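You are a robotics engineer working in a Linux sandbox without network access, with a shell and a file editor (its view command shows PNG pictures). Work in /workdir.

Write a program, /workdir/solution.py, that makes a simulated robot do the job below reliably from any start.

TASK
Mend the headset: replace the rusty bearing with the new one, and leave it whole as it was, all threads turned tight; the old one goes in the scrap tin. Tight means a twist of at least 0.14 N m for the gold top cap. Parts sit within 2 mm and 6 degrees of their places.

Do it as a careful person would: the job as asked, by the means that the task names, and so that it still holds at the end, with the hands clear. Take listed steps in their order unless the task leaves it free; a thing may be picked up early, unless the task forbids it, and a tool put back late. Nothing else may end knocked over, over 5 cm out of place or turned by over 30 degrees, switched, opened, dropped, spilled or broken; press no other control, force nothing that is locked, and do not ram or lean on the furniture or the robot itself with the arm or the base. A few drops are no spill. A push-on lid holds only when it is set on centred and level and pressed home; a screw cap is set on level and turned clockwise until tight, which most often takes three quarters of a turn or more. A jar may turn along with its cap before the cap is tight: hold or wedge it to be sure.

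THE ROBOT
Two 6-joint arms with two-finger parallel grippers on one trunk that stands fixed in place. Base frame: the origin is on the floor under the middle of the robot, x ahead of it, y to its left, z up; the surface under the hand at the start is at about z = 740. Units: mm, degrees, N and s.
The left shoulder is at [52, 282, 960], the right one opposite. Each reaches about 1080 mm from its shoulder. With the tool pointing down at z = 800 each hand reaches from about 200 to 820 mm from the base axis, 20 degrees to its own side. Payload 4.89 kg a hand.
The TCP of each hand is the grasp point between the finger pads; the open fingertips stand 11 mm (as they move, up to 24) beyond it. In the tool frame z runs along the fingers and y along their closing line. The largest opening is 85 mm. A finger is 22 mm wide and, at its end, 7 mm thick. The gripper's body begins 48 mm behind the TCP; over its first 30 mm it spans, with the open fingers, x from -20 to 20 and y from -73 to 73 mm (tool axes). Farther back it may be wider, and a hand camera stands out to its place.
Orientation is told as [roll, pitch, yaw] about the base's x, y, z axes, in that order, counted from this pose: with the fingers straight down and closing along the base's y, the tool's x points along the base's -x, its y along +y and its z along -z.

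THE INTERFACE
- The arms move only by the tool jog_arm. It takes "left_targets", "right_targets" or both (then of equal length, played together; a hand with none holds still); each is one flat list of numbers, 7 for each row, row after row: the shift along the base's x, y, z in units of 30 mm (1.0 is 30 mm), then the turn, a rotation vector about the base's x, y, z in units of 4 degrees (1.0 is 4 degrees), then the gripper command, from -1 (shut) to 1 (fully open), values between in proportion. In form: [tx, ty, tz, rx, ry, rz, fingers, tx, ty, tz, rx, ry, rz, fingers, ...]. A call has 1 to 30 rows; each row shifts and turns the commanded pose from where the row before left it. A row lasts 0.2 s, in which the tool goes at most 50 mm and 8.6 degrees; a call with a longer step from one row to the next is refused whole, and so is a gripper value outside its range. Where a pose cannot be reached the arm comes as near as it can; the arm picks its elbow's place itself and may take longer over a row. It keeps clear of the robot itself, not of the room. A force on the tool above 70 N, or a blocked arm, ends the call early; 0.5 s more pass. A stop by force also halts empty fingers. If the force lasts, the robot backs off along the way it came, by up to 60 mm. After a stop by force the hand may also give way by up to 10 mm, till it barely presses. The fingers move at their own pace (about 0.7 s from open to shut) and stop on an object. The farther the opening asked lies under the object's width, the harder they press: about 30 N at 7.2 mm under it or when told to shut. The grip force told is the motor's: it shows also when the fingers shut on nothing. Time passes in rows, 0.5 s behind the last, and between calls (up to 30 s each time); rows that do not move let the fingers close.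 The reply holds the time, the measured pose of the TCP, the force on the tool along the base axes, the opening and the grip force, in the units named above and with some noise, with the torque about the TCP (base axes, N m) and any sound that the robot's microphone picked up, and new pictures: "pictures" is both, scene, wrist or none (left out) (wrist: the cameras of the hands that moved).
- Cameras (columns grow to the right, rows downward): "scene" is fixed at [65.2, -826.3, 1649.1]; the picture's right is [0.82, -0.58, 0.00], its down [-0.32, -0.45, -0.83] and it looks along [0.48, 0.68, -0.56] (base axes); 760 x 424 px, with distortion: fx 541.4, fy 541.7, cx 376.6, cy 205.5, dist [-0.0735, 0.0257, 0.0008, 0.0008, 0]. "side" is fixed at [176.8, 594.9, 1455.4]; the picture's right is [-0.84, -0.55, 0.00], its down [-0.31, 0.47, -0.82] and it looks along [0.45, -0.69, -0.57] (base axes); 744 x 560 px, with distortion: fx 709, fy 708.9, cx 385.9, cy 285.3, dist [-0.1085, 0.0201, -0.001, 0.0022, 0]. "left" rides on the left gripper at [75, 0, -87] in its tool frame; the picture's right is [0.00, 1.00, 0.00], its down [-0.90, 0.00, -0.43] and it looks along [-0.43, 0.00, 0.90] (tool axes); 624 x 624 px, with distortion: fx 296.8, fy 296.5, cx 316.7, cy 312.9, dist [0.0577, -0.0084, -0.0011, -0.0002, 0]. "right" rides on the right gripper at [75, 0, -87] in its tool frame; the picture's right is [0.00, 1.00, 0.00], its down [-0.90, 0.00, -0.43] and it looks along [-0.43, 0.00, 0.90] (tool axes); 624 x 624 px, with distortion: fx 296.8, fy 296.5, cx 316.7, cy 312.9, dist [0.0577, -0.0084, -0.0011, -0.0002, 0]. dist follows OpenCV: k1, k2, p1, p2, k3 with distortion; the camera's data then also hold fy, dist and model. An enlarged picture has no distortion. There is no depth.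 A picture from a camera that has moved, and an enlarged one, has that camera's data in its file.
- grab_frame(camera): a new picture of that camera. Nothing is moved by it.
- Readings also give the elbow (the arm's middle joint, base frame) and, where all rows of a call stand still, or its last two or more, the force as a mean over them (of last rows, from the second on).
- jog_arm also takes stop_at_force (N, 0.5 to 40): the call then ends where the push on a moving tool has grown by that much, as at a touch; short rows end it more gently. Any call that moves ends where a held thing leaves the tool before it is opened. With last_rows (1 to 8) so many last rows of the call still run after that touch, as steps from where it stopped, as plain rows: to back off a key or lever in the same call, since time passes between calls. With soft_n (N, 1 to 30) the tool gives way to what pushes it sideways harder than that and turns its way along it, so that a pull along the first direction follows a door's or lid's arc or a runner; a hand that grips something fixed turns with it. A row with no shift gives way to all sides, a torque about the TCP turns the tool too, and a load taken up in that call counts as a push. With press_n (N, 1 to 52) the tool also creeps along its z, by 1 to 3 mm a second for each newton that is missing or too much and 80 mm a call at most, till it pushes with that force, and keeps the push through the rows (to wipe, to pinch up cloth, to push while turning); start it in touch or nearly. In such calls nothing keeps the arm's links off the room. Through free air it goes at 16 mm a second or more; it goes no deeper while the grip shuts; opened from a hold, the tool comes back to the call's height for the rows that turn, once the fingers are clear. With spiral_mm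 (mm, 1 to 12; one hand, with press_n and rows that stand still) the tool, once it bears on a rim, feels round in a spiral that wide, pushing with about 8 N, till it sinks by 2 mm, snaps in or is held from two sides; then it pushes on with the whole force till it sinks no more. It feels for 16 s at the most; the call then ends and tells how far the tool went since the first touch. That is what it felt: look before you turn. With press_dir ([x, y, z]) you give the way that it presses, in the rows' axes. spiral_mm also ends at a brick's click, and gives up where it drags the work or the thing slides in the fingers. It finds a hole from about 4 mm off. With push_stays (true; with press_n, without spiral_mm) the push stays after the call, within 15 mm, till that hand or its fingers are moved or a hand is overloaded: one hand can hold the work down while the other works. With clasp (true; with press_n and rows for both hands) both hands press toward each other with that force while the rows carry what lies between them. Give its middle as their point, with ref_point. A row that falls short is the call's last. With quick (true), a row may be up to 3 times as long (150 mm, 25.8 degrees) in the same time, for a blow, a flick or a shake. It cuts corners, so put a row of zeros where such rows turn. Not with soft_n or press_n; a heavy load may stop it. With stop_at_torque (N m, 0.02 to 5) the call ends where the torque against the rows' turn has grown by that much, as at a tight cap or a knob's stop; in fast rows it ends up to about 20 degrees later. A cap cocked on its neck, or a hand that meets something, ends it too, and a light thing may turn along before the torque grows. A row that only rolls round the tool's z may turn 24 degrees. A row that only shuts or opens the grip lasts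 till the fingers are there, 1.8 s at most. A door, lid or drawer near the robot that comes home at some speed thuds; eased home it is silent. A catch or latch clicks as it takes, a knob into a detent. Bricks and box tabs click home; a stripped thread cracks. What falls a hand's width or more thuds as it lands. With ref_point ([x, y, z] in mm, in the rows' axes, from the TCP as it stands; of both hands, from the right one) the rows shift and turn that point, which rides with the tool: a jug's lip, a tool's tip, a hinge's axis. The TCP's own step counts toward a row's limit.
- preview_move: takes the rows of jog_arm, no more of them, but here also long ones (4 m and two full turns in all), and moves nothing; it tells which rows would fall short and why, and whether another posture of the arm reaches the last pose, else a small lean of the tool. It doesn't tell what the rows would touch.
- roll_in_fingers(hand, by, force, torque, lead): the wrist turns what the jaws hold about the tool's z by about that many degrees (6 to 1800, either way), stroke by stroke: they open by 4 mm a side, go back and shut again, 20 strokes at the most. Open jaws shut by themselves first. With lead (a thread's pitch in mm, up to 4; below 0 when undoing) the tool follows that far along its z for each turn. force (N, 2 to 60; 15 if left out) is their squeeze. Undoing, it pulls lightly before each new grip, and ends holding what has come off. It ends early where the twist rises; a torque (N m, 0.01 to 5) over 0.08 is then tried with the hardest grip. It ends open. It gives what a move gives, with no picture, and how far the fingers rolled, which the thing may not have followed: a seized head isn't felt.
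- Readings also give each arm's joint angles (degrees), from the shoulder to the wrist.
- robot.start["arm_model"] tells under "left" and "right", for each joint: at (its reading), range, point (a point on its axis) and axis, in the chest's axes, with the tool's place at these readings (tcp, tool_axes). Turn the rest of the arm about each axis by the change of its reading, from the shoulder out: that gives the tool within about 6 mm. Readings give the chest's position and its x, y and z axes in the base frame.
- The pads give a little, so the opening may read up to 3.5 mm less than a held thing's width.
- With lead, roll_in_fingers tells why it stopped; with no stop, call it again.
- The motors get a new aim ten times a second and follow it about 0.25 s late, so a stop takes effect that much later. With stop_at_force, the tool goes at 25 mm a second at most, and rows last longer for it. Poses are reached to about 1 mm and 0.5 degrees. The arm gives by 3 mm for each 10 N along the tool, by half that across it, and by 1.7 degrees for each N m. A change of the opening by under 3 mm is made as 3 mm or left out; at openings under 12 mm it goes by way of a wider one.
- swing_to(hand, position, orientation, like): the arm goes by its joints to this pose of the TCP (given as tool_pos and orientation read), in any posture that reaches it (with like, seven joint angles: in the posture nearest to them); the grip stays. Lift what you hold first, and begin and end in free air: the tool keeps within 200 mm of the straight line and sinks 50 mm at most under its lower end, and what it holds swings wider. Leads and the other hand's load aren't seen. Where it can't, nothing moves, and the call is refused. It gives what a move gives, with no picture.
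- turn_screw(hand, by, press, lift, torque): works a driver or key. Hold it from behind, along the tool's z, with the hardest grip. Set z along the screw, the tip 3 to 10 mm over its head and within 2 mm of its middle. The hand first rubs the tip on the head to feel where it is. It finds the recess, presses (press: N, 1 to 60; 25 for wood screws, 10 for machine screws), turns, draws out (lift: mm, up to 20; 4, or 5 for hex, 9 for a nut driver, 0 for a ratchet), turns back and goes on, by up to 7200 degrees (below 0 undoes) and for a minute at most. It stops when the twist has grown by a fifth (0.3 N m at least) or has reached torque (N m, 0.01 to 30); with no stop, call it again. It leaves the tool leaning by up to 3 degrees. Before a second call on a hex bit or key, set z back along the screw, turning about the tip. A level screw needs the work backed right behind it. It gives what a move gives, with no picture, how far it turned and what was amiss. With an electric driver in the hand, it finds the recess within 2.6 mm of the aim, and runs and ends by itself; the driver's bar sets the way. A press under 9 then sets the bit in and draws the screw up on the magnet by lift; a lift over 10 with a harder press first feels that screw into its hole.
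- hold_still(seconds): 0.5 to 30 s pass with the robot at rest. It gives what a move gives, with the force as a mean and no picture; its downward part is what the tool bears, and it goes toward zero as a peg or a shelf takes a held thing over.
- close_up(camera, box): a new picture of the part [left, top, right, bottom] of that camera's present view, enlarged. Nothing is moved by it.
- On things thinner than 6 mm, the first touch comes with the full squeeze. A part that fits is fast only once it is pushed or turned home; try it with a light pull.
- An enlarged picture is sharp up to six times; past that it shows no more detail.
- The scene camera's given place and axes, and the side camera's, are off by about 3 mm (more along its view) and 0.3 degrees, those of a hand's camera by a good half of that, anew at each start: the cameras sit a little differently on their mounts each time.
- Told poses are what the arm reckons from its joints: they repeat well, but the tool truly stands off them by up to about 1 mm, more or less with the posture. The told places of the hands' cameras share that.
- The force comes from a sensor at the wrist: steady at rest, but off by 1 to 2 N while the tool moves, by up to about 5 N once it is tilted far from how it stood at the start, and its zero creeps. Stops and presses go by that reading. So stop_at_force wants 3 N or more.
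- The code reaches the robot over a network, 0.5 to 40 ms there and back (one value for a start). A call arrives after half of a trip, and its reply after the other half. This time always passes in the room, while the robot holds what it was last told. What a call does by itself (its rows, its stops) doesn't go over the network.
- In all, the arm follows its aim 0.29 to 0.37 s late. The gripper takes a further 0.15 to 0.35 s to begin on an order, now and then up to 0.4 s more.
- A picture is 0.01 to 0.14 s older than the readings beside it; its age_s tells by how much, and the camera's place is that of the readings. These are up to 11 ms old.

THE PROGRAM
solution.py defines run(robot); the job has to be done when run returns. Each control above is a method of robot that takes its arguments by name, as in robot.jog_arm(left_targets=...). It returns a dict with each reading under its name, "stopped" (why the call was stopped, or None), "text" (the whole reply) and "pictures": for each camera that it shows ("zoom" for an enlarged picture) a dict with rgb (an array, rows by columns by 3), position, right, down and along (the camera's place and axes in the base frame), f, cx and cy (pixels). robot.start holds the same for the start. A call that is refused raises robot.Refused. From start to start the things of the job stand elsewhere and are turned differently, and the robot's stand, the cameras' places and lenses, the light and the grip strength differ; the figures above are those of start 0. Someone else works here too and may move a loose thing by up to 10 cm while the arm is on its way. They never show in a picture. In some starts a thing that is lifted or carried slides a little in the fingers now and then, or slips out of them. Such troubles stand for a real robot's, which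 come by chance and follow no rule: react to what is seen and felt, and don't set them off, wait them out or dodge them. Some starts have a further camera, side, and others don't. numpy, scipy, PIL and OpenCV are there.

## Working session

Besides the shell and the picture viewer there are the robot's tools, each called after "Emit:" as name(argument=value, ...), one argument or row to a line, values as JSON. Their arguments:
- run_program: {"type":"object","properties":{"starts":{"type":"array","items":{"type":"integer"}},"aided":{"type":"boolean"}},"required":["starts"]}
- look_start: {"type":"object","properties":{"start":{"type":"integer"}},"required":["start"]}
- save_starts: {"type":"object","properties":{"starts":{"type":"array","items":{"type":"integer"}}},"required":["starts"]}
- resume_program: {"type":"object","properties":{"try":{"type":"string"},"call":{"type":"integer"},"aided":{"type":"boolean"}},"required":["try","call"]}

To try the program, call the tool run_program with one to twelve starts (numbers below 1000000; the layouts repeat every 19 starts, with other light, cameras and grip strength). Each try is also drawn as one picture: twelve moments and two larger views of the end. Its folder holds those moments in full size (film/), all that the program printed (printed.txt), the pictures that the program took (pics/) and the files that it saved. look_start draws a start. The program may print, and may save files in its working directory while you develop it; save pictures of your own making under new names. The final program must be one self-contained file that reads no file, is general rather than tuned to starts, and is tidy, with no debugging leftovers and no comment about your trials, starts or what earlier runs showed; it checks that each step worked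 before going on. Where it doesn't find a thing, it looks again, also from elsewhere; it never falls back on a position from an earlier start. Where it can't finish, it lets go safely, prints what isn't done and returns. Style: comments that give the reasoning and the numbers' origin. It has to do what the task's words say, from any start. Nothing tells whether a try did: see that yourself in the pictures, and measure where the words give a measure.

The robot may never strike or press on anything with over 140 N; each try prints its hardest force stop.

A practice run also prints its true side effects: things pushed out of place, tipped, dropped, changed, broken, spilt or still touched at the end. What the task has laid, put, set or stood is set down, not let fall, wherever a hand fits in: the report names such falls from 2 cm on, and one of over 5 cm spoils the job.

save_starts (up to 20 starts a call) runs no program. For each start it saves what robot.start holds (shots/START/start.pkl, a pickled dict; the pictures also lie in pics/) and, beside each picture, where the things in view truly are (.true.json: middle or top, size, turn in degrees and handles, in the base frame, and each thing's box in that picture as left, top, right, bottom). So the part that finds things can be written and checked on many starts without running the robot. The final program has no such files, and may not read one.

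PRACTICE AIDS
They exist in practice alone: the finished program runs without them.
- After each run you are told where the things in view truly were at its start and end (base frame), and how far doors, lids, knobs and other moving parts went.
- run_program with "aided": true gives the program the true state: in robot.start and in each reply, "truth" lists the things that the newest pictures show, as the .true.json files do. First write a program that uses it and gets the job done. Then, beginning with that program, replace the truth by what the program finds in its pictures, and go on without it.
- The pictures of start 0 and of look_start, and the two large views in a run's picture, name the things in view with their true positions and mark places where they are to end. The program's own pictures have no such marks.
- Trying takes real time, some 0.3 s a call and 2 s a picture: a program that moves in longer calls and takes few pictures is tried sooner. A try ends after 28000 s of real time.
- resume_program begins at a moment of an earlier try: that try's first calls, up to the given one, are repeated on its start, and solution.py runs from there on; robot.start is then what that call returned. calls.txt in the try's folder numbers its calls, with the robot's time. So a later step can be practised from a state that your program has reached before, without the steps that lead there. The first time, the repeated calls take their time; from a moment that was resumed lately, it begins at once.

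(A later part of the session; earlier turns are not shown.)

```bash
cd /workdir && sed -n 720,1122p main.py; cat footer.py; cat mk.sh
```

```text
        self.travel(self.on_axis(self.stack_top + 16, 0))
        for wound in (180 - STROKE / 2, -STROKE / 2):
            arm.open_to(CAP.width + 12)
            arm.wind_to(wound)
            arm.rest()
            cap, agreement = fit(arm.look_at(self.seated(CAP).place, 50), CAP.shape, self.seated(CAP), 'xyz')
            if agreement < 0.85:
                raise Failure('the cap does not look as it should')
            sightings.append((cap.place, arm.pose.matrix))
            if len(sightings) == 1:
                self.foot = cap.place - CAP.seat * UP
                self.foot[2] += self.feel_cap()
        height = self.seated(CAP).place[2]
        solution = np.linalg.lstsq(np.vstack([np.c_[AHEAD, LEFT, -axes] for _, axes in sightings]),
                                   np.concatenate([place - height * UP for place, _ in sightings]), rcond=None)[0]
        self.foot[:2] = solution[:2]
        arm.mount = arm.mount.shifted(solution[2:])

    def feel_cap(self):
        """How far the cap's top stands over its proper height, felt with shut fingers."""
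        arm = self.arm
        above = Pose(self.on_axis(self.stack_top + 14, 0).place, arm.aim.attitude)
        arm.move(arm.within_reach(above))
        arm.open_to(0)
        if not arm.feel_down(above.place[2] - 14, 8):
            raise Failure('the cap is not where it was seen')
        excess = self.tip_height() + TOUCH_GIVE - self.stack_top
        arm.move(arm.within_reach(above))
        return excess

    # ---- taking and laying down

    def plan_grasp(self, part, pose):
        """The jaws close level and square to the part's axis; the hand leans with that axis as far as it can."""
        if part is STEM and pose.tilt < 45:
            yaws = pose.yaw + np.array([0, 180])
        elif np.hypot(*pose.axis[:2]) > 0.15:
            yaws = direction(pose.axis) + np.array([0, 180])
        else:
            yaws = self.facing + np.arange(0, 360, 15)
        options = []
        for yaw in yaws:
            axis = turn(-yaw).apply(pose.axis)
            square = direction((axis[2], axis[0]))
            for lean in np.unique(np.clip(square + np.arange(-45, 46, 15), *LEANS)):
                attitude = turn(yaw) * turn(lean, LEFT)
                tips = pose.place + attitude.apply(part.bite * UP)
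                tips[2] = max(tips[2], self.bench + 0.8 + 11 * abs(np.sin(np.radians(lean))))   # 22 mm wide
                hand = Pose(tips + attitude.apply(fingertip(part.width) * UP), attitude)
                for slack in (14, 7):
                    cost = abs(square - lean) + abs(wrap(yaw - self.facing)) / 30 + (14 - slack) / 2
                    options.append((cost, hand, part.width + slack))
        return self.choose(part, options, room=8)

    def pick_up(self, part):
        arm, pose = self.arm, self.locate(part)
        hand, opening = self.plan_grasp(part, pose)
        arm.open_to(opening)
        self.travel(hand.shifted(HOVER * hand.axis))
        arm.move(hand.shifted((part.half - part.bite + 8) * hand.axis))
        if arm.move(hand, step=3, stop_at_force=5):   # the fingertips are on what the part lies on
            arm.shift(1.5 * UP)
        arm.grip(part.width)
        grip = arm.pose.inv() * pose
        self.grip = Pose(grip.place * (1, 0, 1), grip.attitude)   # the jaws centre it
        arm.shift(HOVER * UP, step=15)

    def take_off(self, part):
        """Draw the top part of the stack up off the steerer."""
        arm = self.arm
        if part is CAP:
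            self.unscrew()
        else:
            arm.open_to(part.width + 12)
            self.travel(self.on_axis(max(self.stack_top, STEERER_TOP) + 10, part.width))
            arm.move(self.on_axis(self.stack_top + 6, part.width))
            if part.seat == TUBE_TOP:   # only 4 mm of a bearing stand out: feel for the tube's rim round it
                arm.open_to(part.width + 3.5)
                if not arm.feel_down(self.on_axis(TUBE_TOP, arm.opening).place[2], 5) or self.tip_height() > TUBE_TOP + 1.5:
                    raise Failure(f'the fingers do not get round the {part.name}')
                arm.shift(0.5 * UP)
            else:
                arm.move(self.on_axis(part.seat + part.bite, part.width))
            arm.grip(part.width)
            self.grip = Pose((self.seated(part).place[2] - arm.pose.place[2]) * UP, turn(self.heading - self.facing))
        self.stack.remove(part)
        rise = self.bench + max(self.stack_top, STEERER_TOP) + 8 - self.lowest(part, arm.pose)
        if arm.shift(rise * UP, step=12):
            raise Failure(f'the {part.name} sticks on the steerer')

    def check_grip(self, part):
        """Measure how the part sits in the fingers, which leave it free along x and z and about y."""
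        hand = self.arm.pose
        held = hand * self.grip
        view = self.arm.look_at(held.apply(part.shape.middle), part.shape.radius + 25)
        pose, agreement = fit(view, part.shape, held, 'xzbc' if part is STEM else 'xzb', hand.attitude)
        if agreement > RECOGNISED:
            self.grip = hand.inv() * pose
        return agreement > RECOGNISED

    def plan_release(self, part, places, opening, room):
        """Of (cost, place), where and how the hand can best stand its part upright."""
        level = -direction((self.grip.axis[2], self.grip.axis[0]))
        level *= abs(level) > 4   # less than this is within the camera's error
        spin = self.grip.yaw if part is STEM else 0
        options = []
        for yaw in self.facing + np.arange(0, 360, 15):
            for lean in np.unique(np.clip(level + np.arange(-40, 41, 10), *LEANS)):
                hand = Pose((0, 0, 0), turn(yaw) * turn(lean, LEFT))
                offset = np.r_[(hand * self.grip).place[:2], self.lowest(part, hand)]
                cost = abs(lean - level) + abs(wrap(yaw + spin - (self.heading if part is STEM else self.facing))) / 10
                options += [(cost + extra, hand.shifted(place - offset), opening) for extra, place in places]
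        return self.choose(part, options, room)[0]

    def set_down(self, part, hand, opening):
        """Lower the part by touch and let go, unless it meets something well above the expected height."""
        arm = self.arm
        self.travel(hand.shifted(HOVER * UP), part)
        if not arm.feel_down(hand.place[2], 12) or arm.pose.place[2] > hand.place[2] + 12:
            arm.move(hand.shifted(HOVER * UP))
            return False
        self.loose[part] = arm.pose * self.grip
        arm.open_to(opening)
        arm.shift(HOVER * hand.axis, step=15)
        return True

    def lay_aside(self, part):
        opening = part.width + 10
        while self.spots:
            places = [((apart(spot, self.foot) + (spot - self.foot)[0] / 2) / 20, spot) for spot in self.spots]
            hand = self.plan_release(part, places, opening, room=30)
            if self.set_down(part, hand, opening):
                return True
            self.spots = [spot for spot in self.spots if apart(spot, hand.place) > 50]
        raise Failure(f'there is no room to lay the {part.name} down')

    def scrap(self, part):
        """Set the part on the tin's floor. The fingers open only a little there, or they would wedge in it."""
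        opening = part.width + 5
        for _ in range(ATTEMPTS):
            aim = self.tin.place
            hand = self.plan_release(part, [(0, aim + TIN_FLOOR * UP)], opening, room=12)
            self.travel(self.arm.within_reach(hand.shifted(150 * UP)), part)
            if not self.see_tin(aim):
                self.find_tin(aim)
            if apart(self.tin.place, aim) < 4 and self.set_down(part, hand, opening):
                self.travel(self.arm.within_reach(hand.shifted(150 * UP)))
                if not self.see_tin(aim):
                    self.find_tin(aim)
                return (np.abs(self.tin.inv().apply(self.loose[part].place)) < TIN_WALLS[2] - 10).all()
        raise Failure('the tin does not stay where it was seen')

    # ---- fitting

    def press_stack(self, expected):
        """Straddle the steerer with the fingertips, press down what is on it, and return the height of its top.

        A ring that is cocked is touched on its high side first, which levels it.
        """
        arm, opening = self.arm, STEERER_WIDTH + 2.6
        self.travel(self.on_axis(max(self.tip_height(), expected + 12), opening))
        arm.open_to(opening)
        for force in (8, 16, 24):
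            arm.feel_down(self.on_axis(expected, opening).place[2], expected - self.stack_top + force / 2, force)
            height = self.tip_height() + TOUCH_GIVE
            if height < expected + 1.5:
                break
        arm.shift(6 * UP)
        return height

    def bring_over(self, part):
        """Hold the part just over the steerer; returns the hand's pose, or None if the part sits askew in it.

        The grip is checked beside the steerer, whose grey top would otherwise blend with the part.
        """
        arm = self.arm

        def over(shift):
            attitude = turn(self.heading - self.grip.yaw if part is STEM else self.facing)
            top = self.foot + (max(self.stack_top, STEERER_TOP) + 5 + part.half) * UP
            return Pose(top + shift - attitude.apply(self.grip.place), attitude)

        def square():
            wanted = -(part.bite + fingertip(part.width))
            return (self.grip.tilt < 6 and abs(self.grip.place[0]) < (2 if part is CAP else 4)
                    and self.grip.place[2] > wanted - 4.5
                    and abs(wrap(over(0).yaw - arm.bearing(self.foot))) < 145)

        if square():
            side = turn(self.facing).apply(LEFT)
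            self.travel(over(np.copysign(60, side @ (arm.shoulder - self.foot)) * side + 5 * UP), part)
            if self.check_grip(part) and square():
                arm.move(over(0))
                return over(0)
        self.lay_aside(part)
        return None

    def slide_on(self, part):
        """Slide a part down the steerer to its seat, and check that it is there."""
        arm, hand = self.arm, self.bring_over(part)
        if hand is None:
            return False
        # A bearing is let go when the fingertips reach the tube's rim.
        home = max(self.seated(part).place[2] - self.grip.place[2], self.on_axis(TUBE_TOP, part.width).place[2])
        if arm.move(hand.shifted(-12 * UP), step=2, stop_at_force=6):
            arm.rest(3, press_n=10, spiral_mm=5)   # it bears on the steerer's rim: feel round for the bore
        for _ in range(3):
            if home + 2.5 < arm.pose.place[2] < hand.place[2] - 9:
                arm.feel_down(home, 9, force=22)
        if arm.pose.place[2] > home + 4:
            arm.move(arm.aim.at_height(hand.place[2] + 3), step=12)
            self.lay_aside(part)
            return False
        arm.open_to(part.width + 10)
        top = part.seat + part.half
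        excess = self.press_stack(top) - top
        self.stack.append(part)
        return abs(excess) < 1.8 and (part is not STEM or self.align_stem())

    def stem_error(self):
        """How far the stem is turned from its heading at the start."""
        self.arm.open_to(85)
        self.travel(self.on_axis(self.stack_top + 40, 85))
        stem = self.seated(STEM)
        view = self.arm.look_at(stem.apply(STEM.shape.middle), 90)
        pose, agreement = best_fit(view, STEM.shape, [stem * Pose((0, 0, 0), turn(by)) for by in (0, -25, 25)], 'c')
        if agreement < RECOGNISED:
            raise Failure('the stem does not look as it should')
        return wrap(pose.yaw - self.heading)

    def align_stem(self):
        arm = self.arm
        for _ in range(3):
            error = self.stem_error()
            if abs(error) < 2.5:
                return True
            arm.open_to(STEM.width + 12)
            arm.move(self.on_axis(STEM.seat + STEM.bite, STEM.width) * Pose((0, 0, 0), turn(error)))
            arm.grip(STEM.width)
            arm.roll(-error, step=3)
            arm.open_to(STEM.width + 12)
        return False

    # ---- the cap's thread

    def regrip_cap(self, wound, rise):
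        """Take the cap anew with the wrist wound for a stroke; it stands `rise` over its tight height."""
        arm = self.arm
        arm.open_to(CAP.width + 10)
        arm.wind_to(wound)
        arm.shift(self.on_axis(CAP.seat + CAP.bite + rise, CAP.width).place - arm.aim.place, step=10)
        arm.grip(CAP.width)

    def cap_is_caught(self):
        """Pull the cap 4 mm up; if the thread holds, the arm gives instead, with some 10 N."""
        arm = self.arm
        before = arm.pose.place[2]
        arm.shift(4 * UP)
        caught = arm.pose.place[2] < before + 2 or arm.read('contact_force')[2] < -6
        arm.shift(-4 * UP)
        return caught

    def unscrew(self):
        arm = self.arm
        arm.open_to(CAP.width + 12)
        if apart(arm.pose.place, self.foot) > 5 or arm.pose.tilt > 1:
            self.travel(self.on_axis(self.stack_top + 10, CAP.width))
        for stroke in range(9):
            self.regrip_cap(-STROKE / 2, min(stroke * STROKE / 360, 5) * PITCH)
            arm.roll(30, PITCH, step=8)   # gently while it is tight
            arm.roll(STROKE - 30, PITCH)
            if not self.cap_is_caught():
                self.grip = Pose(-(CAP.bite + fingertip(CAP.width)) * UP)
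                return
        raise Failure('the cap does not come off')

    def tighten(self, rise):
        """Turn the held cap down till its twist is reached; returns whether it was."""
        arm = self.arm
        for stroke in range(9):
            wound = arm.wound
            # The twist builds up over the last 30 degrees, so these rows are short enough to stop in time.
            stopped = arm.roll(-STROKE / 2 - wound, PITCH, step=12, stop_at_torque=0.1)
            rise = max(rise + (arm.wound - wound) / 360 * PITCH, 0)
            if stopped:
                break
            if stroke == 0 and not self.cap_is_caught():
                return False
            self.regrip_cap(STROKE / 2, rise)
        else:
            return False
        self.regrip_cap(max(arm.wound, -90), 0)
        arm.rest()
        slack = arm.read('wrist_torque')[2]
        for _ in range(16):
            arm.play([np.r_[0, 0, 0, 0, 0, -4], np.zeros(6), np.zeros(6)])
            twist = arm.read('wrist_torque')[2] - slack
            if abs(twist) > TIGHT_AIM:
                break
        return abs(twist) > TIGHT + 0.04

    def screw_on(self, part):
        arm, hand = self.arm, self.bring_over(part)
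        if hand is None:
            return False
        arm.wind_to(STROKE / 2)
        # The thread begins 1 mm under the steerer's top.
        start = self.bench + STEERER_TOP - 1 + part.half - self.grip.place[2]
        arm.shift((self.foot - (arm.aim * self.grip).place) * (1, 1, 0))
        arm.feel_down(start, 5)
        arm.shift(-0.7 * UP)   # a light push, for the thread to catch
        self.stack.append(part)
        tight = self.tighten(4.4)
        arm.open_to(part.width + 10)
        return tight and abs(self.feel_cap()) < 1.8

    def check_stem(self):
        """Should the cap have dragged the stem round, slacken it, set the stem right and tighten again."""
        arm = self.arm
        for _ in range(3):
            if abs(self.stem_error()) < 4:
                return
            self.regrip_cap(0, 0)
            arm.roll(120, PITCH, step=8)
            arm.open_to(CAP.width + 10)
            self.align_stem()
            self.regrip_cap(STROKE / 2, 0.3)
            if not self.tighten(0.3):
                raise Failure('the cap does not come tight')
        raise Failure('the stem does not stay on its heading')

    # ---- the whole

    def recover(self, part):
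        """After a slip the part is either back on the steerer or lies about under the hand."""
        arm = self.arm
        place = arm.pose.place
        if part in self.stack:
            self.stack.remove(part)
        arm.open_to(part.width + 14)
        arm.rest(5)
        self.loose[part] = Pose(np.r_[place[:2], self.bench + part.half], turn(self.heading))
        if apart(place, self.foot) < 40:
            self.travel(self.on_axis(max(self.stack_top, STEERER_TOP) + 25, 0))
            if self.press_stack(part.seat + part.half) > self.stack_top + 2:
                self.stack.append(part)
                del self.loose[part]
                return
        self.loose[part] = next(self.search(part, place), None)
        if not self.loose[part]:
            raise Failure(f'the {part.name} slipped and is nowhere to be seen')

    def carry(self, part, deliver):
        """Take a part from wherever it is and deliver it, afresh after any slip or failed check."""
        for _ in range(ATTEMPTS):
            try:
                (self.take_off if part in self.stack else self.pick_up)(part)
                self.check_grip(part)
                if deliver(part):
                    return
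            except Slipped:
                self.recover(part)
        raise Failure(f'the {part.name} did not get there in {ATTEMPTS} attempts')

    def steps(self):
        def carrying(part, deliver):
            return lambda: self.carry(part, deliver)

        return [('find the headset', self.find_headset),
                ('find the tin and the new bearing', self.survey),
                ('measure the headset', self.gauge_headset),
                *((f'take off the {part.name}', carrying(part, self.lay_aside)) for part in (CAP, STEM, SLEEVE, COVER)),
                ('put the rusty bearing in the tin', carrying(RUSTY, self.scrap)),
                *((f'fit the {part.name}', carrying(part, self.slide_on)) for part in (NEW, COVER, SLEEVE, STEM)),
                ('screw the cap tight', carrying(CAP, self.screw_on)),
                ('check the stem\'s heading', self.check_stem)]

    def withdraw(self):
        """Lower what is still held till it rests on something, let go, and take the hand clear."""
        arm = self.arm
        if arm is None:
            return
        try:
            if arm.load:
                arm.feel_down(self.bench + 40, 25)
        except Slipped:
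            pass
        arm.open_to(min(arm.opening + 8, 85))
        arm.move(arm.within_reach(arm.aim.at_height(self.bench + 240)), step=20)
        arm.move(arm.within_reach(Pose(self.foot + (-150, 0, 330))))


def run(robot):
    job = Job(robot)
    steps = job.steps()
    try:
        while steps:
            steps[0][1]()
            steps.pop(0)
        print('The headset is mended and the rusty bearing is in the tin.')
    except (Failure, Slipped, robot.Refused) as trouble:
        print(f'Stopped: {trouble or "a part slipped"}. Not done: {"; ".join(name for name, _ in steps)}.')
    job.withdraw()


# ======== DEV FOOTER ========
import pickle as _pk, traceback as _tb, time as _time
np.set_printoptions(suppress=True, precision=1, linewidth=200)
_S = dict(n=0, depth=0, t=0, truth=[], calls=0, fits=[])
_LOG = open('log.txt', 'w')
def _log(*a): print(f"{_S['t']:6.1f} c{_S['calls']:<4}" + ' ' * _S['depth'], *a, file=_LOG, flush=True)
def _fmt(x):
    if isinstance(x, Pose): return f'<{x.place} yaw{x.yaw:.1f} tilt{x.tilt:.1f}>'
    if isinstance(x, Part): return x.name
    if isinstance(x, Shape): return x.colour
    if isinstance(x, (tuple, list)): return '(' + ' '.join(_fmt(y) for y in x[:4]) + ')'
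    if isinstance(x, (float, np.floating)): return f'{x:.2f}'
    if callable(x): return x.__name__
    if isinstance(x, View): return f'view{x.n}'
    return str(x)
_TN = {'gold top cap': 'gold top cap', 'stem': 'black stem', 'red sleeve': 'red steerer', 'bearing cover': 'bearing cover', 'rusty bearing': 'rusty', 'new bearing': 'new bearing'}
def _truth(part):
    for t in _S['truth']:
        if _TN[part.name] in t['name'] and 'centre' in t and t['centre'][2] != 774:
            c = np.array(t['centre'], float)
            if part is STEM: c = c + turn(t['yaw'] + 90).apply([32, 0, 0])
            return f"TRUE {c} yaw{t['yaw'] + 90} tilt{t['tilt']}"
    return ''
class _Robot:
    def __init__(s, r): s.r = r; s.start = r.start; s.Refused = r.Refused
    def __getattr__(s, name):
        f = getattr(s.r, name)
        def g(**kw):
            rep = f(**kw); _S['calls'] += 1; _S['t'] = rep.get('time_s', _S['t'])
            if rep.get('pictures') and 'truth' in rep: _S['truth'] = rep['truth']
            if name == 'jog_arm':
                h = 'left' if 'left_targets' in kw else 'right'
                snd = [l for l in rep['text'].split('\n') if 'sound' in l or 'heard' in l or 'short' in l]
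                opts = {k: v for k, v in kw.items() if 'targets' not in k}
                _log('  .', h[0], len(kw[h + '_targets']) // 7, opts or '', rep[h + '_tool_pos'], rep[h + '_orientation'], 'F', rep[h + '_contact_force'], 'Tz', rep[h + '_wrist_torque'][2], 'w', rep[h + '_gripper_width'], 'j6', rep[h + '_joint angles'][-1], ('STOP ' + rep['stopped'][:160]) if rep['stopped'] else '', *[x[:200] for x in snd])
            return rep
        return g
_vi = View.__init__
def _view_init(self, picture, pose, wood, hidden):
    _vi(self, picture, pose, wood, hidden); _S['n'] += 1; self.n = _S['n']
    pic = {k: v for k, v in picture.items() if k != 'rgb'}; pic['png'] = cv2.imencode('.png', picture['rgb'])[1]
    _pk.dump(dict(pic=pic, place=pose.place, quat=pose.attitude.as_quat(), wood=wood, hidden=hidden, truth=_S['truth']), open(f'v{self.n:03d}.pkl', 'wb'))
View.__init__ = _view_init
_fit = fit
def fit(view, shape, pose, free, frame=LEVEL):
    r = _fit(view, shape, pose, free, frame)
    with open('fits.txt', 'a') as f: print(view.n, shape.colour, free, *np.round(r[0].place, 2), *np.round(r[0].attitude.as_quat(), 4), round(r[1], 3), file=f)
    _S['last'] = r
    return r
def _wrap(name):
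    f = getattr(Job, name)
    def g(self, *a, **k):
        _log('>', name, *[_fmt(x) for x in a if not isinstance(x, list)]); _S['depth'] += 1
        try: r = f(self, *a, **k)
        except Exception as e:
            _S['depth'] -= 1; _log('<', name, 'RAISED', repr(e)); raise
        _S['depth'] -= 1; extra = ''
        if name == 'check_grip': extra = f"v{_S['n']} a{_S['last'][1]:.2f} grip {_fmt(self.grip)} abs {_fmt(self.arm.pose * self.grip)} {_truth(a[0])}"
        if name == 'recognise': extra = f"v{_S['n']} {_truth(a[0])}"
        if name == 'see_tin': extra = f"v{_S['n']} a{_S['last'][1]:.2f} {_fmt(self.tin)} " + str([(t.get('top') or t['centre'], t['yaw']) for t in _S['truth'] if 'scrap' in t['name']])
        if name in ('find_headset', 'gauge_headset', 'survey'): extra = f'foot {self.foot} heading {self.heading:.1f} ' + (self.arm.side if self.arm else '')
        if name == 'find_spots': extra = f'{len(self.spots)} ' + ' '.join(str((s - self.foot)[:2].round().astype(int)) for s in self.spots)
        if name == 'stem_error': extra = _truth(STEM)
        _log('<', name, _fmt(r) if r is not None else '', extra)
        return r
    g.__name__ = name
    setattr(Job, name, g)
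for _n in 'find_headset survey find_spots see_tin find_tin recognise locate gauge_headset feel_cap plan_grasp pick_up take_off check_grip plan_release set_down lay_aside scrap press_stack bring_over slide_on stem_error align_stem cap_is_caught unscrew tighten screw_on check_stem recover carry withdraw'.split():
    if hasattr(Job, _n): _wrap(_n)
_run = run
def run(robot):
    try: _run(_Robot(robot))
    except Exception:
        _log(_tb.format_exc()); print(_tb.format_exc()[-900:])
    print('t', _S['t'], 'calls', _S['calls'], 'views', _S['n'], 'cpu', round(_time.process_time()))
#!/bin/bash
cat /workdir/main.py /workdir/footer.py "$@" > /workdir/solution.py
```

```bash
cd /workdir && cat > lg.sh <<'EOF'
#!/bin/bash
sed -E 's/the force on the tool changed by as much.*//; s/, /,/g; s/ +/ /g' "$1/log.txt" | cut -c1-${2:-170}
EOF
chmod +x lg.sh; ./lg.sh runs/013_start4 | grep -v ' \. [lr] ' | grep -v '>' | tail -70
```

```text
 5.6 c6 < find_headset foot [852.4 76. 740. ] heading 0.0 
 10.6 c10 < find_spots 29 [-106 106] [-130 75] [-145 39] [-150 0] [-145 -39] [-130 -75] [-106 -106] [ -75 -130] [-95 165] [-134 134] [-165 95] [-184 49] [-190 0] [-184 -4
 13.1 c13 < find_tin 
 16.5 c17 < survey foot [853.4 76.1 740. ] heading -0.0 left
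 29.1 c28 < feel_cap 0.07 
 33.9 c32 < gauge_headset foot [854.7 75.7 739.8] heading -0.0 left
 46.2 c40 < cap_is_caught True 
 60.1 c48 < cap_is_caught True 
 73.5 c56 < cap_is_caught True 
 87.4 c64 < cap_is_caught True 
 100.8 c72 < cap_is_caught False 
 100.8 c72 < unscrew 
 101.6 c73 < take_off 
 114.1 c79 < set_down True 
 114.1 c79 < lay_aside True 
 114.1 c79 < carry 
 123.2 c85 < take_off 
 133.3 c91 < set_down True 
 133.3 c91 < lay_aside True 
 133.3 c91 < carry 
 142.4 c97 < take_off 
 151.7 c103 < set_down True 
 151.7 c103 < lay_aside True 
 151.7 c103 < carry 
 161.5 c109 < take_off 
 170.9 c115 < set_down True 
 170.9 c115 < lay_aside True 
 170.9 c115 < carry 
 185.7 c124 < take_off 
 197.7 c132 < set_down True 
 199.6 c134 < scrap True 
 199.6 c134 < carry 
 211.1 c142 < pick_up RAISED Slipped()
 216.3 c147 < recover 
 226.5 c154 < pick_up 
 228.8 c156 < bring_over RAISED Slipped()
 228.8 c156 < slide_on RAISED Slipped()
 243.1 c164 < press_stack 117.30 
 243.1 c164 < recover 
 254.2 c172 < take_off RAISED Slipped()
 269.2 c180 < press_stack 118.59 
 269.2 c180 < recover 
 279.6 c188 < take_off RAISED Slipped()
 293.8 c196 < press_stack 118.89 
 293.8 c196 < recover 
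 304.3 c204 < take_off RAISED Slipped()
 318.1 c212 < press_stack 118.59 
 318.1 c212 < recover 
 328.3 c220 < take_off RAISED Slipped()
 343.0 c228 < press_stack 117.96 
 343.0 c228 < recover 
 343.0 c228 < carry RAISED Failure('the new bearing did not get there in 6 attempts')
 347.6 c231 < withdraw 
```

```bash
cd /workdir && ./lg.sh runs/013_start4 230 | sed -n '/199.6 c134 < carry/,/254.2 c172/p'; ./lg.sh runs/013_start4 230 | grep -n 'recognise\|see_tin' | head; ls runs/013_start4 | head -80 | tr '\n' ' '
```

```text
 199.6 c134 < carry 
 199.6 c134 > carry new bearing slide_on
 199.6 c134 > pick_up new bearing
 199.6 c134 > locate new bearing
 199.6 c134 > plan_grasp new bearing <[836.9 -35. 762.8] yaw0.6 tilt0.0>
 199.6 c134 < plan_grasp (<[836.9 -35. 784.7] yaw-0.0 tilt0.0> 55) 
 201.1 c135 . l 1 [902.7,-82.7,926.7] [-0.2,-29.6,15.0] F [0.4,0.0,0.2] Tz 0.02 w 55.5 j6 38.7 
 204.0 c136 . l 11 [837.1,-35.8,829.8] [0.1,-0.1,0.0] F [-0.5,-0.1,0.6] Tz 0.0 w 55.5 j6 21.8 
 204.0 c136 > recognise new bearing [836.9 -35. 766.8]
 204.0 c137 < recognise (<[838. -36.1 761.6] yaw-0.1 tilt0.0> 0.95) v21 TRUE [838. -37. 762.] yaw0.0 tilt0
 204.0 c137 < locate <[838. -36.1 761.6] yaw-0.1 tilt0.0> 
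 204.0 c137 > plan_grasp new bearing <[838. -36.1 761.6] yaw-0.1 tilt0.0>
 204.0 c137 < plan_grasp (<[838. -36.1 783.5] yaw-0.0 tilt0.0> 55) 
 205.1 c138 . l 1 [838.1,-36.4,829.0] [0.0,-0.2,0.0] F [-0.3,0.1,-0.1] Tz 0.01 w 55.5 j6 21.8 
 205.9 c139 . l 1 [838.2,-36.4,797.0] [0.0,-0.1,0.0] F [-0.1,0.4,0.4] Tz 0.0 w 55.5 j6 21.8 
 207.6 c140 . l 5 {'stop_at_force': 5} [837.9,-36.2,783.7] [0.0,-0.2,0.0] F [-0.3,0.3,0.6] Tz 0.0 w 55.5 j6 21.8 
 209.7 c141 . l 1 [837.8,-36.3,783.7] [0.0,-0.2,0.0] F [-0.3,0.1,0.6] Tz 0.01 w 41.0 j6 21.8 
 211.1 c142 . l 4 [837.9,-36.4,828.0] [0.0,-0.3,0.0] F [0.0,0.2,-0.5] Tz -0.03 w 30.8 j6 21.8 STOP stopped in row 4 (left hand): the held thing left the tool; the commanded pose is now the measured one
 211.1 c142 < pick_up RAISED Slipped()
 211.1 c142 > recover new bearing
 212.3 c143 . l 1 [837.9,-36.4,828.0] [0.0,-0.3,0.0] F [0.1,-0.3,-0.2] Tz -0.03 w 55.5 j6 21.8 
 214.0 c144 . l 5 [837.9,-36.4,828.0] [0.0,-0.3,0.0] F [0.2,-0.4,-0.6] Tz -0.02 w 55.5 j6 21.8 
 216.3 c145 . l 7 [793.8,-22.2,1049.3] [0.0,-0.2,0.0] F [-0.1,0.5,0.0] Tz 0.0 w 55.5 j6 22.1 
 216.3 c146 > recognise new bearing [834.5 -49.8 747.8]
 216.3 c147 < recognise (<[832. -39.2 763.6] yaw11.9 tilt14.1> 0.93) v23 TRUE [833. -40. 763.] yaw-5.0 tilt14
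 216.3 c147 < recover 
 216.3 c147 > pick_up new bearing
 216.3 c147 > locate new bearing
 216.3 c147 > plan_grasp new bearing <[832. -39.2 763.6] yaw11.9 tilt14.1>
 216.3 c147 < plan_grasp (<[827.5 -42. 784.9] yaw31.8 tilt14.1> 55) 
 219.4 c148 . l 10 [818.0,-47.5,827.9] [-0.1,-14.0,32.0] F [-0.2,-0.2,0.3] Tz 0.01 w 55.5 j6 57.4 
 219.4 c148 > recognise new bearing [831.2 -39.7 767.5]
 219.4 c149 < recognise (<[832.5 -39.4 762.3] yaw0.8 tilt14.5> 0.97) v24 TRUE [833. -40. 763.] yaw-5.0 tilt14
 219.4 c149 < locate <[832.5 -39.4 762.3] yaw0.8 tilt14.5> 
 219.4 c149 > plan_grasp new bearing <[832.5 -39.4 762.3] yaw0.8 tilt14.5>
 219.4 c149 < plan_grasp (<[827.7 -42.1 783.5] yaw28.9 tilt14.5> 55) 
 220.6 c150 . l 1 [818.1,-47.8,827.8] [0.1,-14.4,28.8] F [0.4,0.1,0.0] Tz -0.01 w 55.5 j6 54.2 
 221.5 c151 . l 1 [824.3,-44.2,796.0] [0.2,-14.4,28.8] F [0.0,-0.5,0.3] Tz 0.01 w 55.5 j6 53.8 
 223.2 c152 . l 5 {'stop_at_force': 5} [827.2,-41.9,783.8] [0.2,-14.4,28.8] F [0.1,-0.3,0.1] Tz 0.02 w 55.5 j6 53.5 
 225.1 c153 . l 1 [827.1,-41.9,784.0] [0.1,-14.4,28.8] F [0.2,-0.3,3.0] Tz 0.03 w 42.2 j6 53.5 
 226.5 c154 . l 4 [827.1,-41.9,828.2] [0.1,-14.4,28.8] F [0.0,0.0,-0.6] Tz -0.01 w 42.2 j6 53.5 
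 226.5 c154 < pick_up 
 226.5 c154 > check_grip new bearing
 226.5 c155 < check_grip True v25 a0.97 grip <[ 0.4 -0. -23.3] yaw-28.0 tilt0.5> abs <[832.5 -38.9 805.8] yaw0.8 tilt14.8> TRUE [832. -40. 807.] yaw-5.0 tilt15
 226.5 c155 > slide_on new bearing
 226.5 c155 > bring_over new bearing
 228.8 c156 . l 11 [843.1,61.4,960.0] [1.8,-5.8,11.7] F [-0.4,0.1,-0.1] Tz -0.03 w 13.3 j6 28.5 STOP stopped in row 8 (left hand): the held thing left the tool; the commanded pose is now the measured one heard: thud
 228.8 c156 < bring_over RAISED Slipped()
 228.8 c156 < slide_on RAISED Slipped()
 228.8 c156 > recover new bearing
 230.4 c157 . l 1 [843.3,61.8,960.0] [1.8,-5.9,11.7] F [-0.3,0.4,0.1] Tz -0.02 w 55.5 j6 28.5 
 232.1 c158 . l 5 [843.3,61.8,960.0] [1.8,-5.9,11.7] F [-0.1,-0.2,-0.1] Tz -0.01 w 55.5 j6 28.5 
 233.3 c159 . l 3 [854.6,75.4,969.2] [-0.1,0.1,0.0] F [0.1,0.2,-0.1] Tz -0.01 w 55.5 j6 14.5 
 233.3 c159 > press_stack 119
 234.2 c160 . l 1 [854.3,75.5,972.8] [-0.1,0.1,0.0] F [-0.3,0.3,-0.1] Tz -0.02 w 55.5 j6 14.6 
 235.7 c161 . l 1 [854.3,75.5,972.8] [-0.1,0.1,0.0] F [-0.5,0.2,0.2] Tz -0.02 w 31.5 j6 14.6 
 239.8 c162 . l 17 {'stop_at_force': 12} [854.4,75.4,888.0] [-0.1,0.1,0.0] F [-0.2,0.3,0.8] Tz 0.0 w 31.5 j6 14.6 
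 242.2 c163 . l 9 {'stop_at_force': 8} [854.5,75.5,879.8] [-0.1,-0.1,0.1] F [0.8,0.6,2.2] Tz 0.14 w 32.3 j6 14.6 STOP stopped in row 9 (left hand): 
 243.1 c164 . l 1 [854.4,75.5,879.8] [-0.1,0.0,0.0] F [1.6,-0.4,-11.7] Tz -0.04 w 32.3 j6 14.5 
 243.1 c164 < press_stack 117.30 
 243.1 c164 < recover 
 243.1 c164 > take_off new bearing
 244.8 c165 . l 1 [854.5,75.5,880.0] [-0.1,0.0,0.0] F [-0.6,0.3,0.6] Tz -0.01 w 53.2 j6 14.5 
 245.9 c166 . l 2 [854.7,75.5,954.7] [-0.2,-0.1,0.0] F [-0.1,0.3,0.2] Tz -0.01 w 53.2 j6 14.5 
 246.9 c167 . l 2 [854.6,76.1,889.6] [-0.1,0.0,0.0] F [-0.4,-0.1,0.5] Tz -0.01 w 53.2 j6 14.5 
 248.2 c168 . l 1 [854.6,76.1,889.3] [-0.1,0.0,0.0] F [-0.1,0.0,0.5] Tz -0.01 w 44.5 j6 14.5 
 249.3 c169 . l 2 {'stop_at_force': 8} [854.7,76.0,882.5] [-0.1,0.1,0.0] F [-0.1,0.0,-0.2] Tz -0.01 w 44.5 j6 14.5 
 251.5 c170 . l 7 {'stop_at_force': 4} [854.8,75.9,876.2] [-0.2,0.0,0.0] F [-0.5,0.3,1.1] Tz 0.01 w 44.5 j6 14.5 STOP stopped in row 7 (left hand): 
 252.3 c171 . l 1 [854.8,75.8,876.2] [-0.1,0.0,0.0] F [-0.7,0.4,0.7] Tz 0.01 w 44.5 j6 14.5 
 254.2 c172 . l 1 [854.8,76.4,878.6] [0.8,-0.2,0.1] F [0.8,-1.1,4.4] Tz 0.04 w 33.1 j6 14.8 
13: 13.1 c12 > see_tin [929.6 -87.7 754. ]
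14: 13.1 c13 < see_tin True v9 a0.97 <[926.1 -87.1 740. ] yaw99.8 tilt0.0> [([927.0,-88.0,744.0],-80.0),([927.0,-88.0,754.0],-80.0)]
17: 15.3 c15 > recognise new bearing [840. -41.3 748. ]
18: 15.3 c16 < recognise (<[836.9 -35. 762.8] yaw0.6 tilt0.0> 0.94) v11 TRUE [838. -37. 762.] yaw0.0 tilt0
195: 188.3 c126 > see_tin [926.1 -87.1 740. ]
196: 188.3 c127 < see_tin True v19 a0.99 <[927.8 -87.1 739.8] yaw99.8 tilt0.0> [([927.0,-88.0,744.0],-80.0),([927.0,-88.0,754.0],-80.0)]
205: 199.6 c133 > see_tin [926.1 -87.1 740. ]
206: 199.6 c134 < see_tin True v20 a0.96 <[927.7 -86.9 739.8] yaw100.0 tilt0.0> [([927.0,-88.0,744.0],-80.0),([927.0,-88.0,754.0],-80.0)]
216: 204.0 c136 > recognise new bearing [836.9 -35. 766.8]
217: 204.0 c137 < recognise (<[838. -36.1 761.6] yaw-0.1 tilt0.0> 0.95) v21 TRUE [838. -37. 762.] yaw0.0 tilt0
calls.txt film film.png fits.txt log.txt pics printed.txt solution.py v001.pkl v002.pkl v003.pkl v004.pkl v005.pkl v006.pkl v007.pkl v008.pkl v009.pkl v010.pkl v011.pkl v012.pkl v013.pkl v014.pkl v015.pkl v016.pkl v017.pkl v018.pkl v019.pkl v020.pkl v021.pkl v022.pkl v023.pkl v024.pkl v025.pkl 
```

```bash
cd /workdir && ./lg.sh runs/013_start4 230 | sed -n '/254.2 c172/,/304.3 c204/p'; ./lg.sh runs/013_start4 230 | sed -n '/170.9 c115 > carry/,/185.7 c124/p'
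```

```text
 254.2 c172 . l 1 [854.8,76.4,878.6] [0.8,-0.2,0.1] F [0.8,-1.1,4.4] Tz 0.04 w 33.1 j6 14.8 
 254.2 c172 < take_off RAISED Slipped()
 254.2 c172 > recover new bearing
 256.5 c173 . l 1 [854.8,76.2,878.7] [0.6,-0.2,0.0] F [-0.5,-0.3,0.0] Tz -0.01 w 54.7 j6 14.7 
 258.2 c174 . l 5 [854.8,76.1,878.7] [0.6,-0.2,0.0] F [-0.1,-0.3,-0.1] Tz -0.01 w 54.7 j6 14.7 
 259.6 c175 . l 3 [854.8,75.8,968.3] [0.1,-0.1,0.0] F [-0.4,0.2,0.2] Tz -0.02 w 54.7 j6 14.6 
 259.6 c175 > press_stack 119
 260.5 c176 . l 1 [854.8,75.9,971.2] [0.1,0.0,0.0] F [-0.1,0.5,-0.5] Tz -0.01 w 54.7 j6 14.6 
 261.8 c177 . l 1 [854.8,75.9,971.2] [0.1,0.0,0.0] F [0.3,0.2,-0.2] Tz -0.01 w 30.8 j6 14.6 
 265.9 c178 . l 17 {'stop_at_force': 12} [854.6,75.6,887.2] [0.1,0.0,0.0] F [-0.5,-0.2,0.6] Tz 0.01 w 30.8 j6 14.6 
 268.4 c179 . l 9 {'stop_at_force': 8} [854.6,75.7,881.2] [0.1,-0.1,0.0] F [-0.1,0.1,0.4] Tz 0.0 w 31.2 j6 14.6 STOP stopped in row 9 (left hand): 
 269.2 c180 . l 1 [854.6,75.8,886.8] [0.1,-0.1,0.0] F [-0.1,0.0,0.2] Tz -0.01 w 30.8 j6 14.6 
 269.2 c180 < press_stack 118.59 
 269.2 c180 < recover 
 269.2 c180 > take_off new bearing
 270.7 c181 . l 1 [854.5,75.8,886.9] [0.1,-0.1,0.0] F [0.0,0.1,0.2] Tz -0.02 w 52.8 j6 14.6 
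 271.8 c182 . l 2 [855.0,75.6,952.5] [0.1,-0.1,0.0] F [-0.1,0.1,0.3] Tz -0.02 w 52.8 j6 14.6 
 272.8 c183 . l 2 [854.9,75.4,888.2] [0.1,0.0,0.0] F [0.1,0.2,1.3] Tz -0.01 w 52.8 j6 14.6 
 274.1 c184 . l 1 [854.9,75.4,887.9] [0.1,0.0,0.0] F [0.1,0.0,0.8] Tz -0.01 w 44.8 j6 14.6 
 275.1 c185 . l 2 {'stop_at_force': 8} [854.8,75.6,882.2] [0.2,0.0,0.0] F [-0.3,-0.3,0.4] Tz 0.0 w 44.8 j6 14.6 
 277.3 c186 . l 7 {'stop_at_force': 4} [855.3,75.3,876.1] [0.1,0.0,0.0] F [-0.5,0.5,1.2] Tz 0.0 w 44.8 j6 14.6 STOP stopped in row 7 (left hand): 
 278.2 c187 . l 1 [855.3,75.2,876.1] [0.2,0.0,0.0] F [-0.3,0.4,1.2] Tz 0.0 w 45.2 j6 14.6 
 279.6 c188 . l 1 [854.9,75.7,878.7] [0.5,0.0,0.0] F [3.3,-0.8,4.5] Tz -0.08 w 32.7 j6 14.7 
 279.6 c188 < take_off RAISED Slipped()
 279.6 c188 > recover new bearing
 281.3 c189 . l 1 [854.8,75.6,878.8] [0.4,0.0,0.0] F [0.3,-0.3,-0.1] Tz 0.01 w 54.7 j6 14.7 
 283.0 c190 . l 5 [854.9,75.6,878.7] [0.4,0.0,0.0] F [0.0,-0.3,0.2] Tz 0.0 w 54.7 j6 14.7 
 284.2 c191 . l 3 [854.8,76.1,967.7] [-0.1,0.0,0.0] F [-0.2,0.1,0.4] Tz -0.01 w 54.7 j6 14.5 
 284.2 c191 > press_stack 119
 285.1 c192 . l 1 [854.6,76.0,970.2] [-0.1,0.0,0.0] F [-0.5,0.6,0.3] Tz -0.02 w 54.7 j6 14.5 
 286.6 c193 . l 1 [854.5,76.0,970.3] [-0.1,0.0,0.0] F [-0.2,0.6,0.2] Tz -0.02 w 30.8 j6 14.5 
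 290.6 c194 . l 17 {'stop_at_force': 12} [854.4,75.8,886.8] [-0.1,0.1,0.0] F [-0.4,-0.3,0.6] Tz 0.01 w 30.8 j6 14.5 
 293.0 c195 . l 9 {'stop_at_force': 8} [854.4,75.7,881.5] [-0.1,-0.3,0.0] F [-0.6,0.5,0.9] Tz 0.0 w 31.2 j6 14.6 STOP stopped in row 9 (left hand): 
 293.8 c196 . l 1 [854.4,75.4,887.0] [-0.1,-0.2,0.0] F [-0.6,-0.3,0.2] Tz -0.02 w 30.8 j6 14.6 
 293.8 c196 < press_stack 118.89 
 293.8 c196 < recover 
 293.8 c196 > take_off new bearing
 295.3 c197 . l 1 [854.4,75.4,887.1] [-0.1,-0.2,0.0] F [-0.2,-0.2,-0.2] Tz -0.02 w 52.8 j6 14.6 
 296.4 c198 . l 2 [854.4,75.5,952.3] [-0.1,-0.3,0.0] F [-0.3,0.3,-0.3] Tz -0.01 w 52.8 j6 14.6 
 297.4 c199 . l 2 [854.5,75.5,888.1] [-0.1,-0.2,0.0] F [-0.4,0.1,0.5] Tz 0.0 w 52.8 j6 14.6 
 298.5 c200 . l 1 [854.6,76.4,887.8] [-0.1,-0.2,0.0] F [-0.2,0.2,0.6] Tz -0.01 w 44.8 j6 14.5 
 299.6 c201 . l 2 {'stop_at_force': 8} [854.8,76.4,882.0] [-0.1,-0.2,0.0] F [-0.2,-0.1,0.4] Tz 0.0 w 44.8 j6 14.5 
 301.7 c202 . l 7 {'stop_at_force': 4} [855.1,75.8,876.0] [-0.2,-0.2,0.0] F [-0.2,0.7,1.4] Tz -0.01 w 44.8 j6 14.5 STOP stopped in row 7 (left hand): 
 302.6 c203 . l 1 [855.1,75.8,876.1] [-0.1,-0.2,0.0] F [0.0,0.8,0.9] Tz -0.01 w 44.8 j6 14.5 
 304.3 c204 . l 1 [855.1,76.5,878.9] [1.0,-0.2,0.1] F [2.3,0.8,4.9] Tz -0.04 w 32.7 j6 14.8 
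 170.9 c115 > carry rusty bearing scrap
 170.9 c115 > take_off rusty bearing
 172.5 c116 . l 1 [653.0,191.1,813.7] [0.2,-0.1,0.3] F [0.0,0.4,-0.3] Tz -0.02 w 52.8 j6 9.3 
 175.3 c117 . l 11 [854.0,75.5,952.7] [0.2,-0.1,0.3] F [-0.5,-0.2,0.0] Tz -0.01 w 52.8 j6 14.9 
 176.4 c118 . l 2 [854.8,75.6,887.1] [0.2,-0.1,0.3] F [0.0,0.5,0.5] Tz 0.0 w 52.8 j6 14.9 
 177.7 c119 . l 1 [854.8,75.7,887.8] [0.2,-0.1,0.3] F [-0.1,0.4,0.6] Tz 0.01 w 44.8 j6 14.9 
 178.7 c120 . l 2 {'stop_at_force': 8} [854.3,75.6,881.9] [0.2,-0.1,0.3] F [-0.6,0.3,0.7] Tz 0.0 w 44.8 j6 14.9 
 180.9 c121 . l 7 {'stop_at_force': 4} [854.9,75.4,875.9] [0.2,-0.1,0.3] F [-1.4,-0.3,1.8] Tz -0.01 w 45.2 j6 14.9 STOP stopped in row 7 (left hand): 
 181.7 c122 . l 1 [854.9,75.4,875.9] [0.2,-0.1,0.3] F [-1.2,0.0,1.3] Tz 0.0 w 44.8 j6 14.9 
 183.6 c123 . l 1 [855.0,75.6,876.7] [0.0,-0.1,0.3] F [-0.9,-0.3,2.9] Tz -0.02 w 41.0 j6 14.8 
 185.7 c124 . l 7 [854.7,75.7,952.6] [0.1,0.0,0.3] F [-0.2,0.3,-0.3] Tz -0.01 w 41.0 j6 14.9 
```

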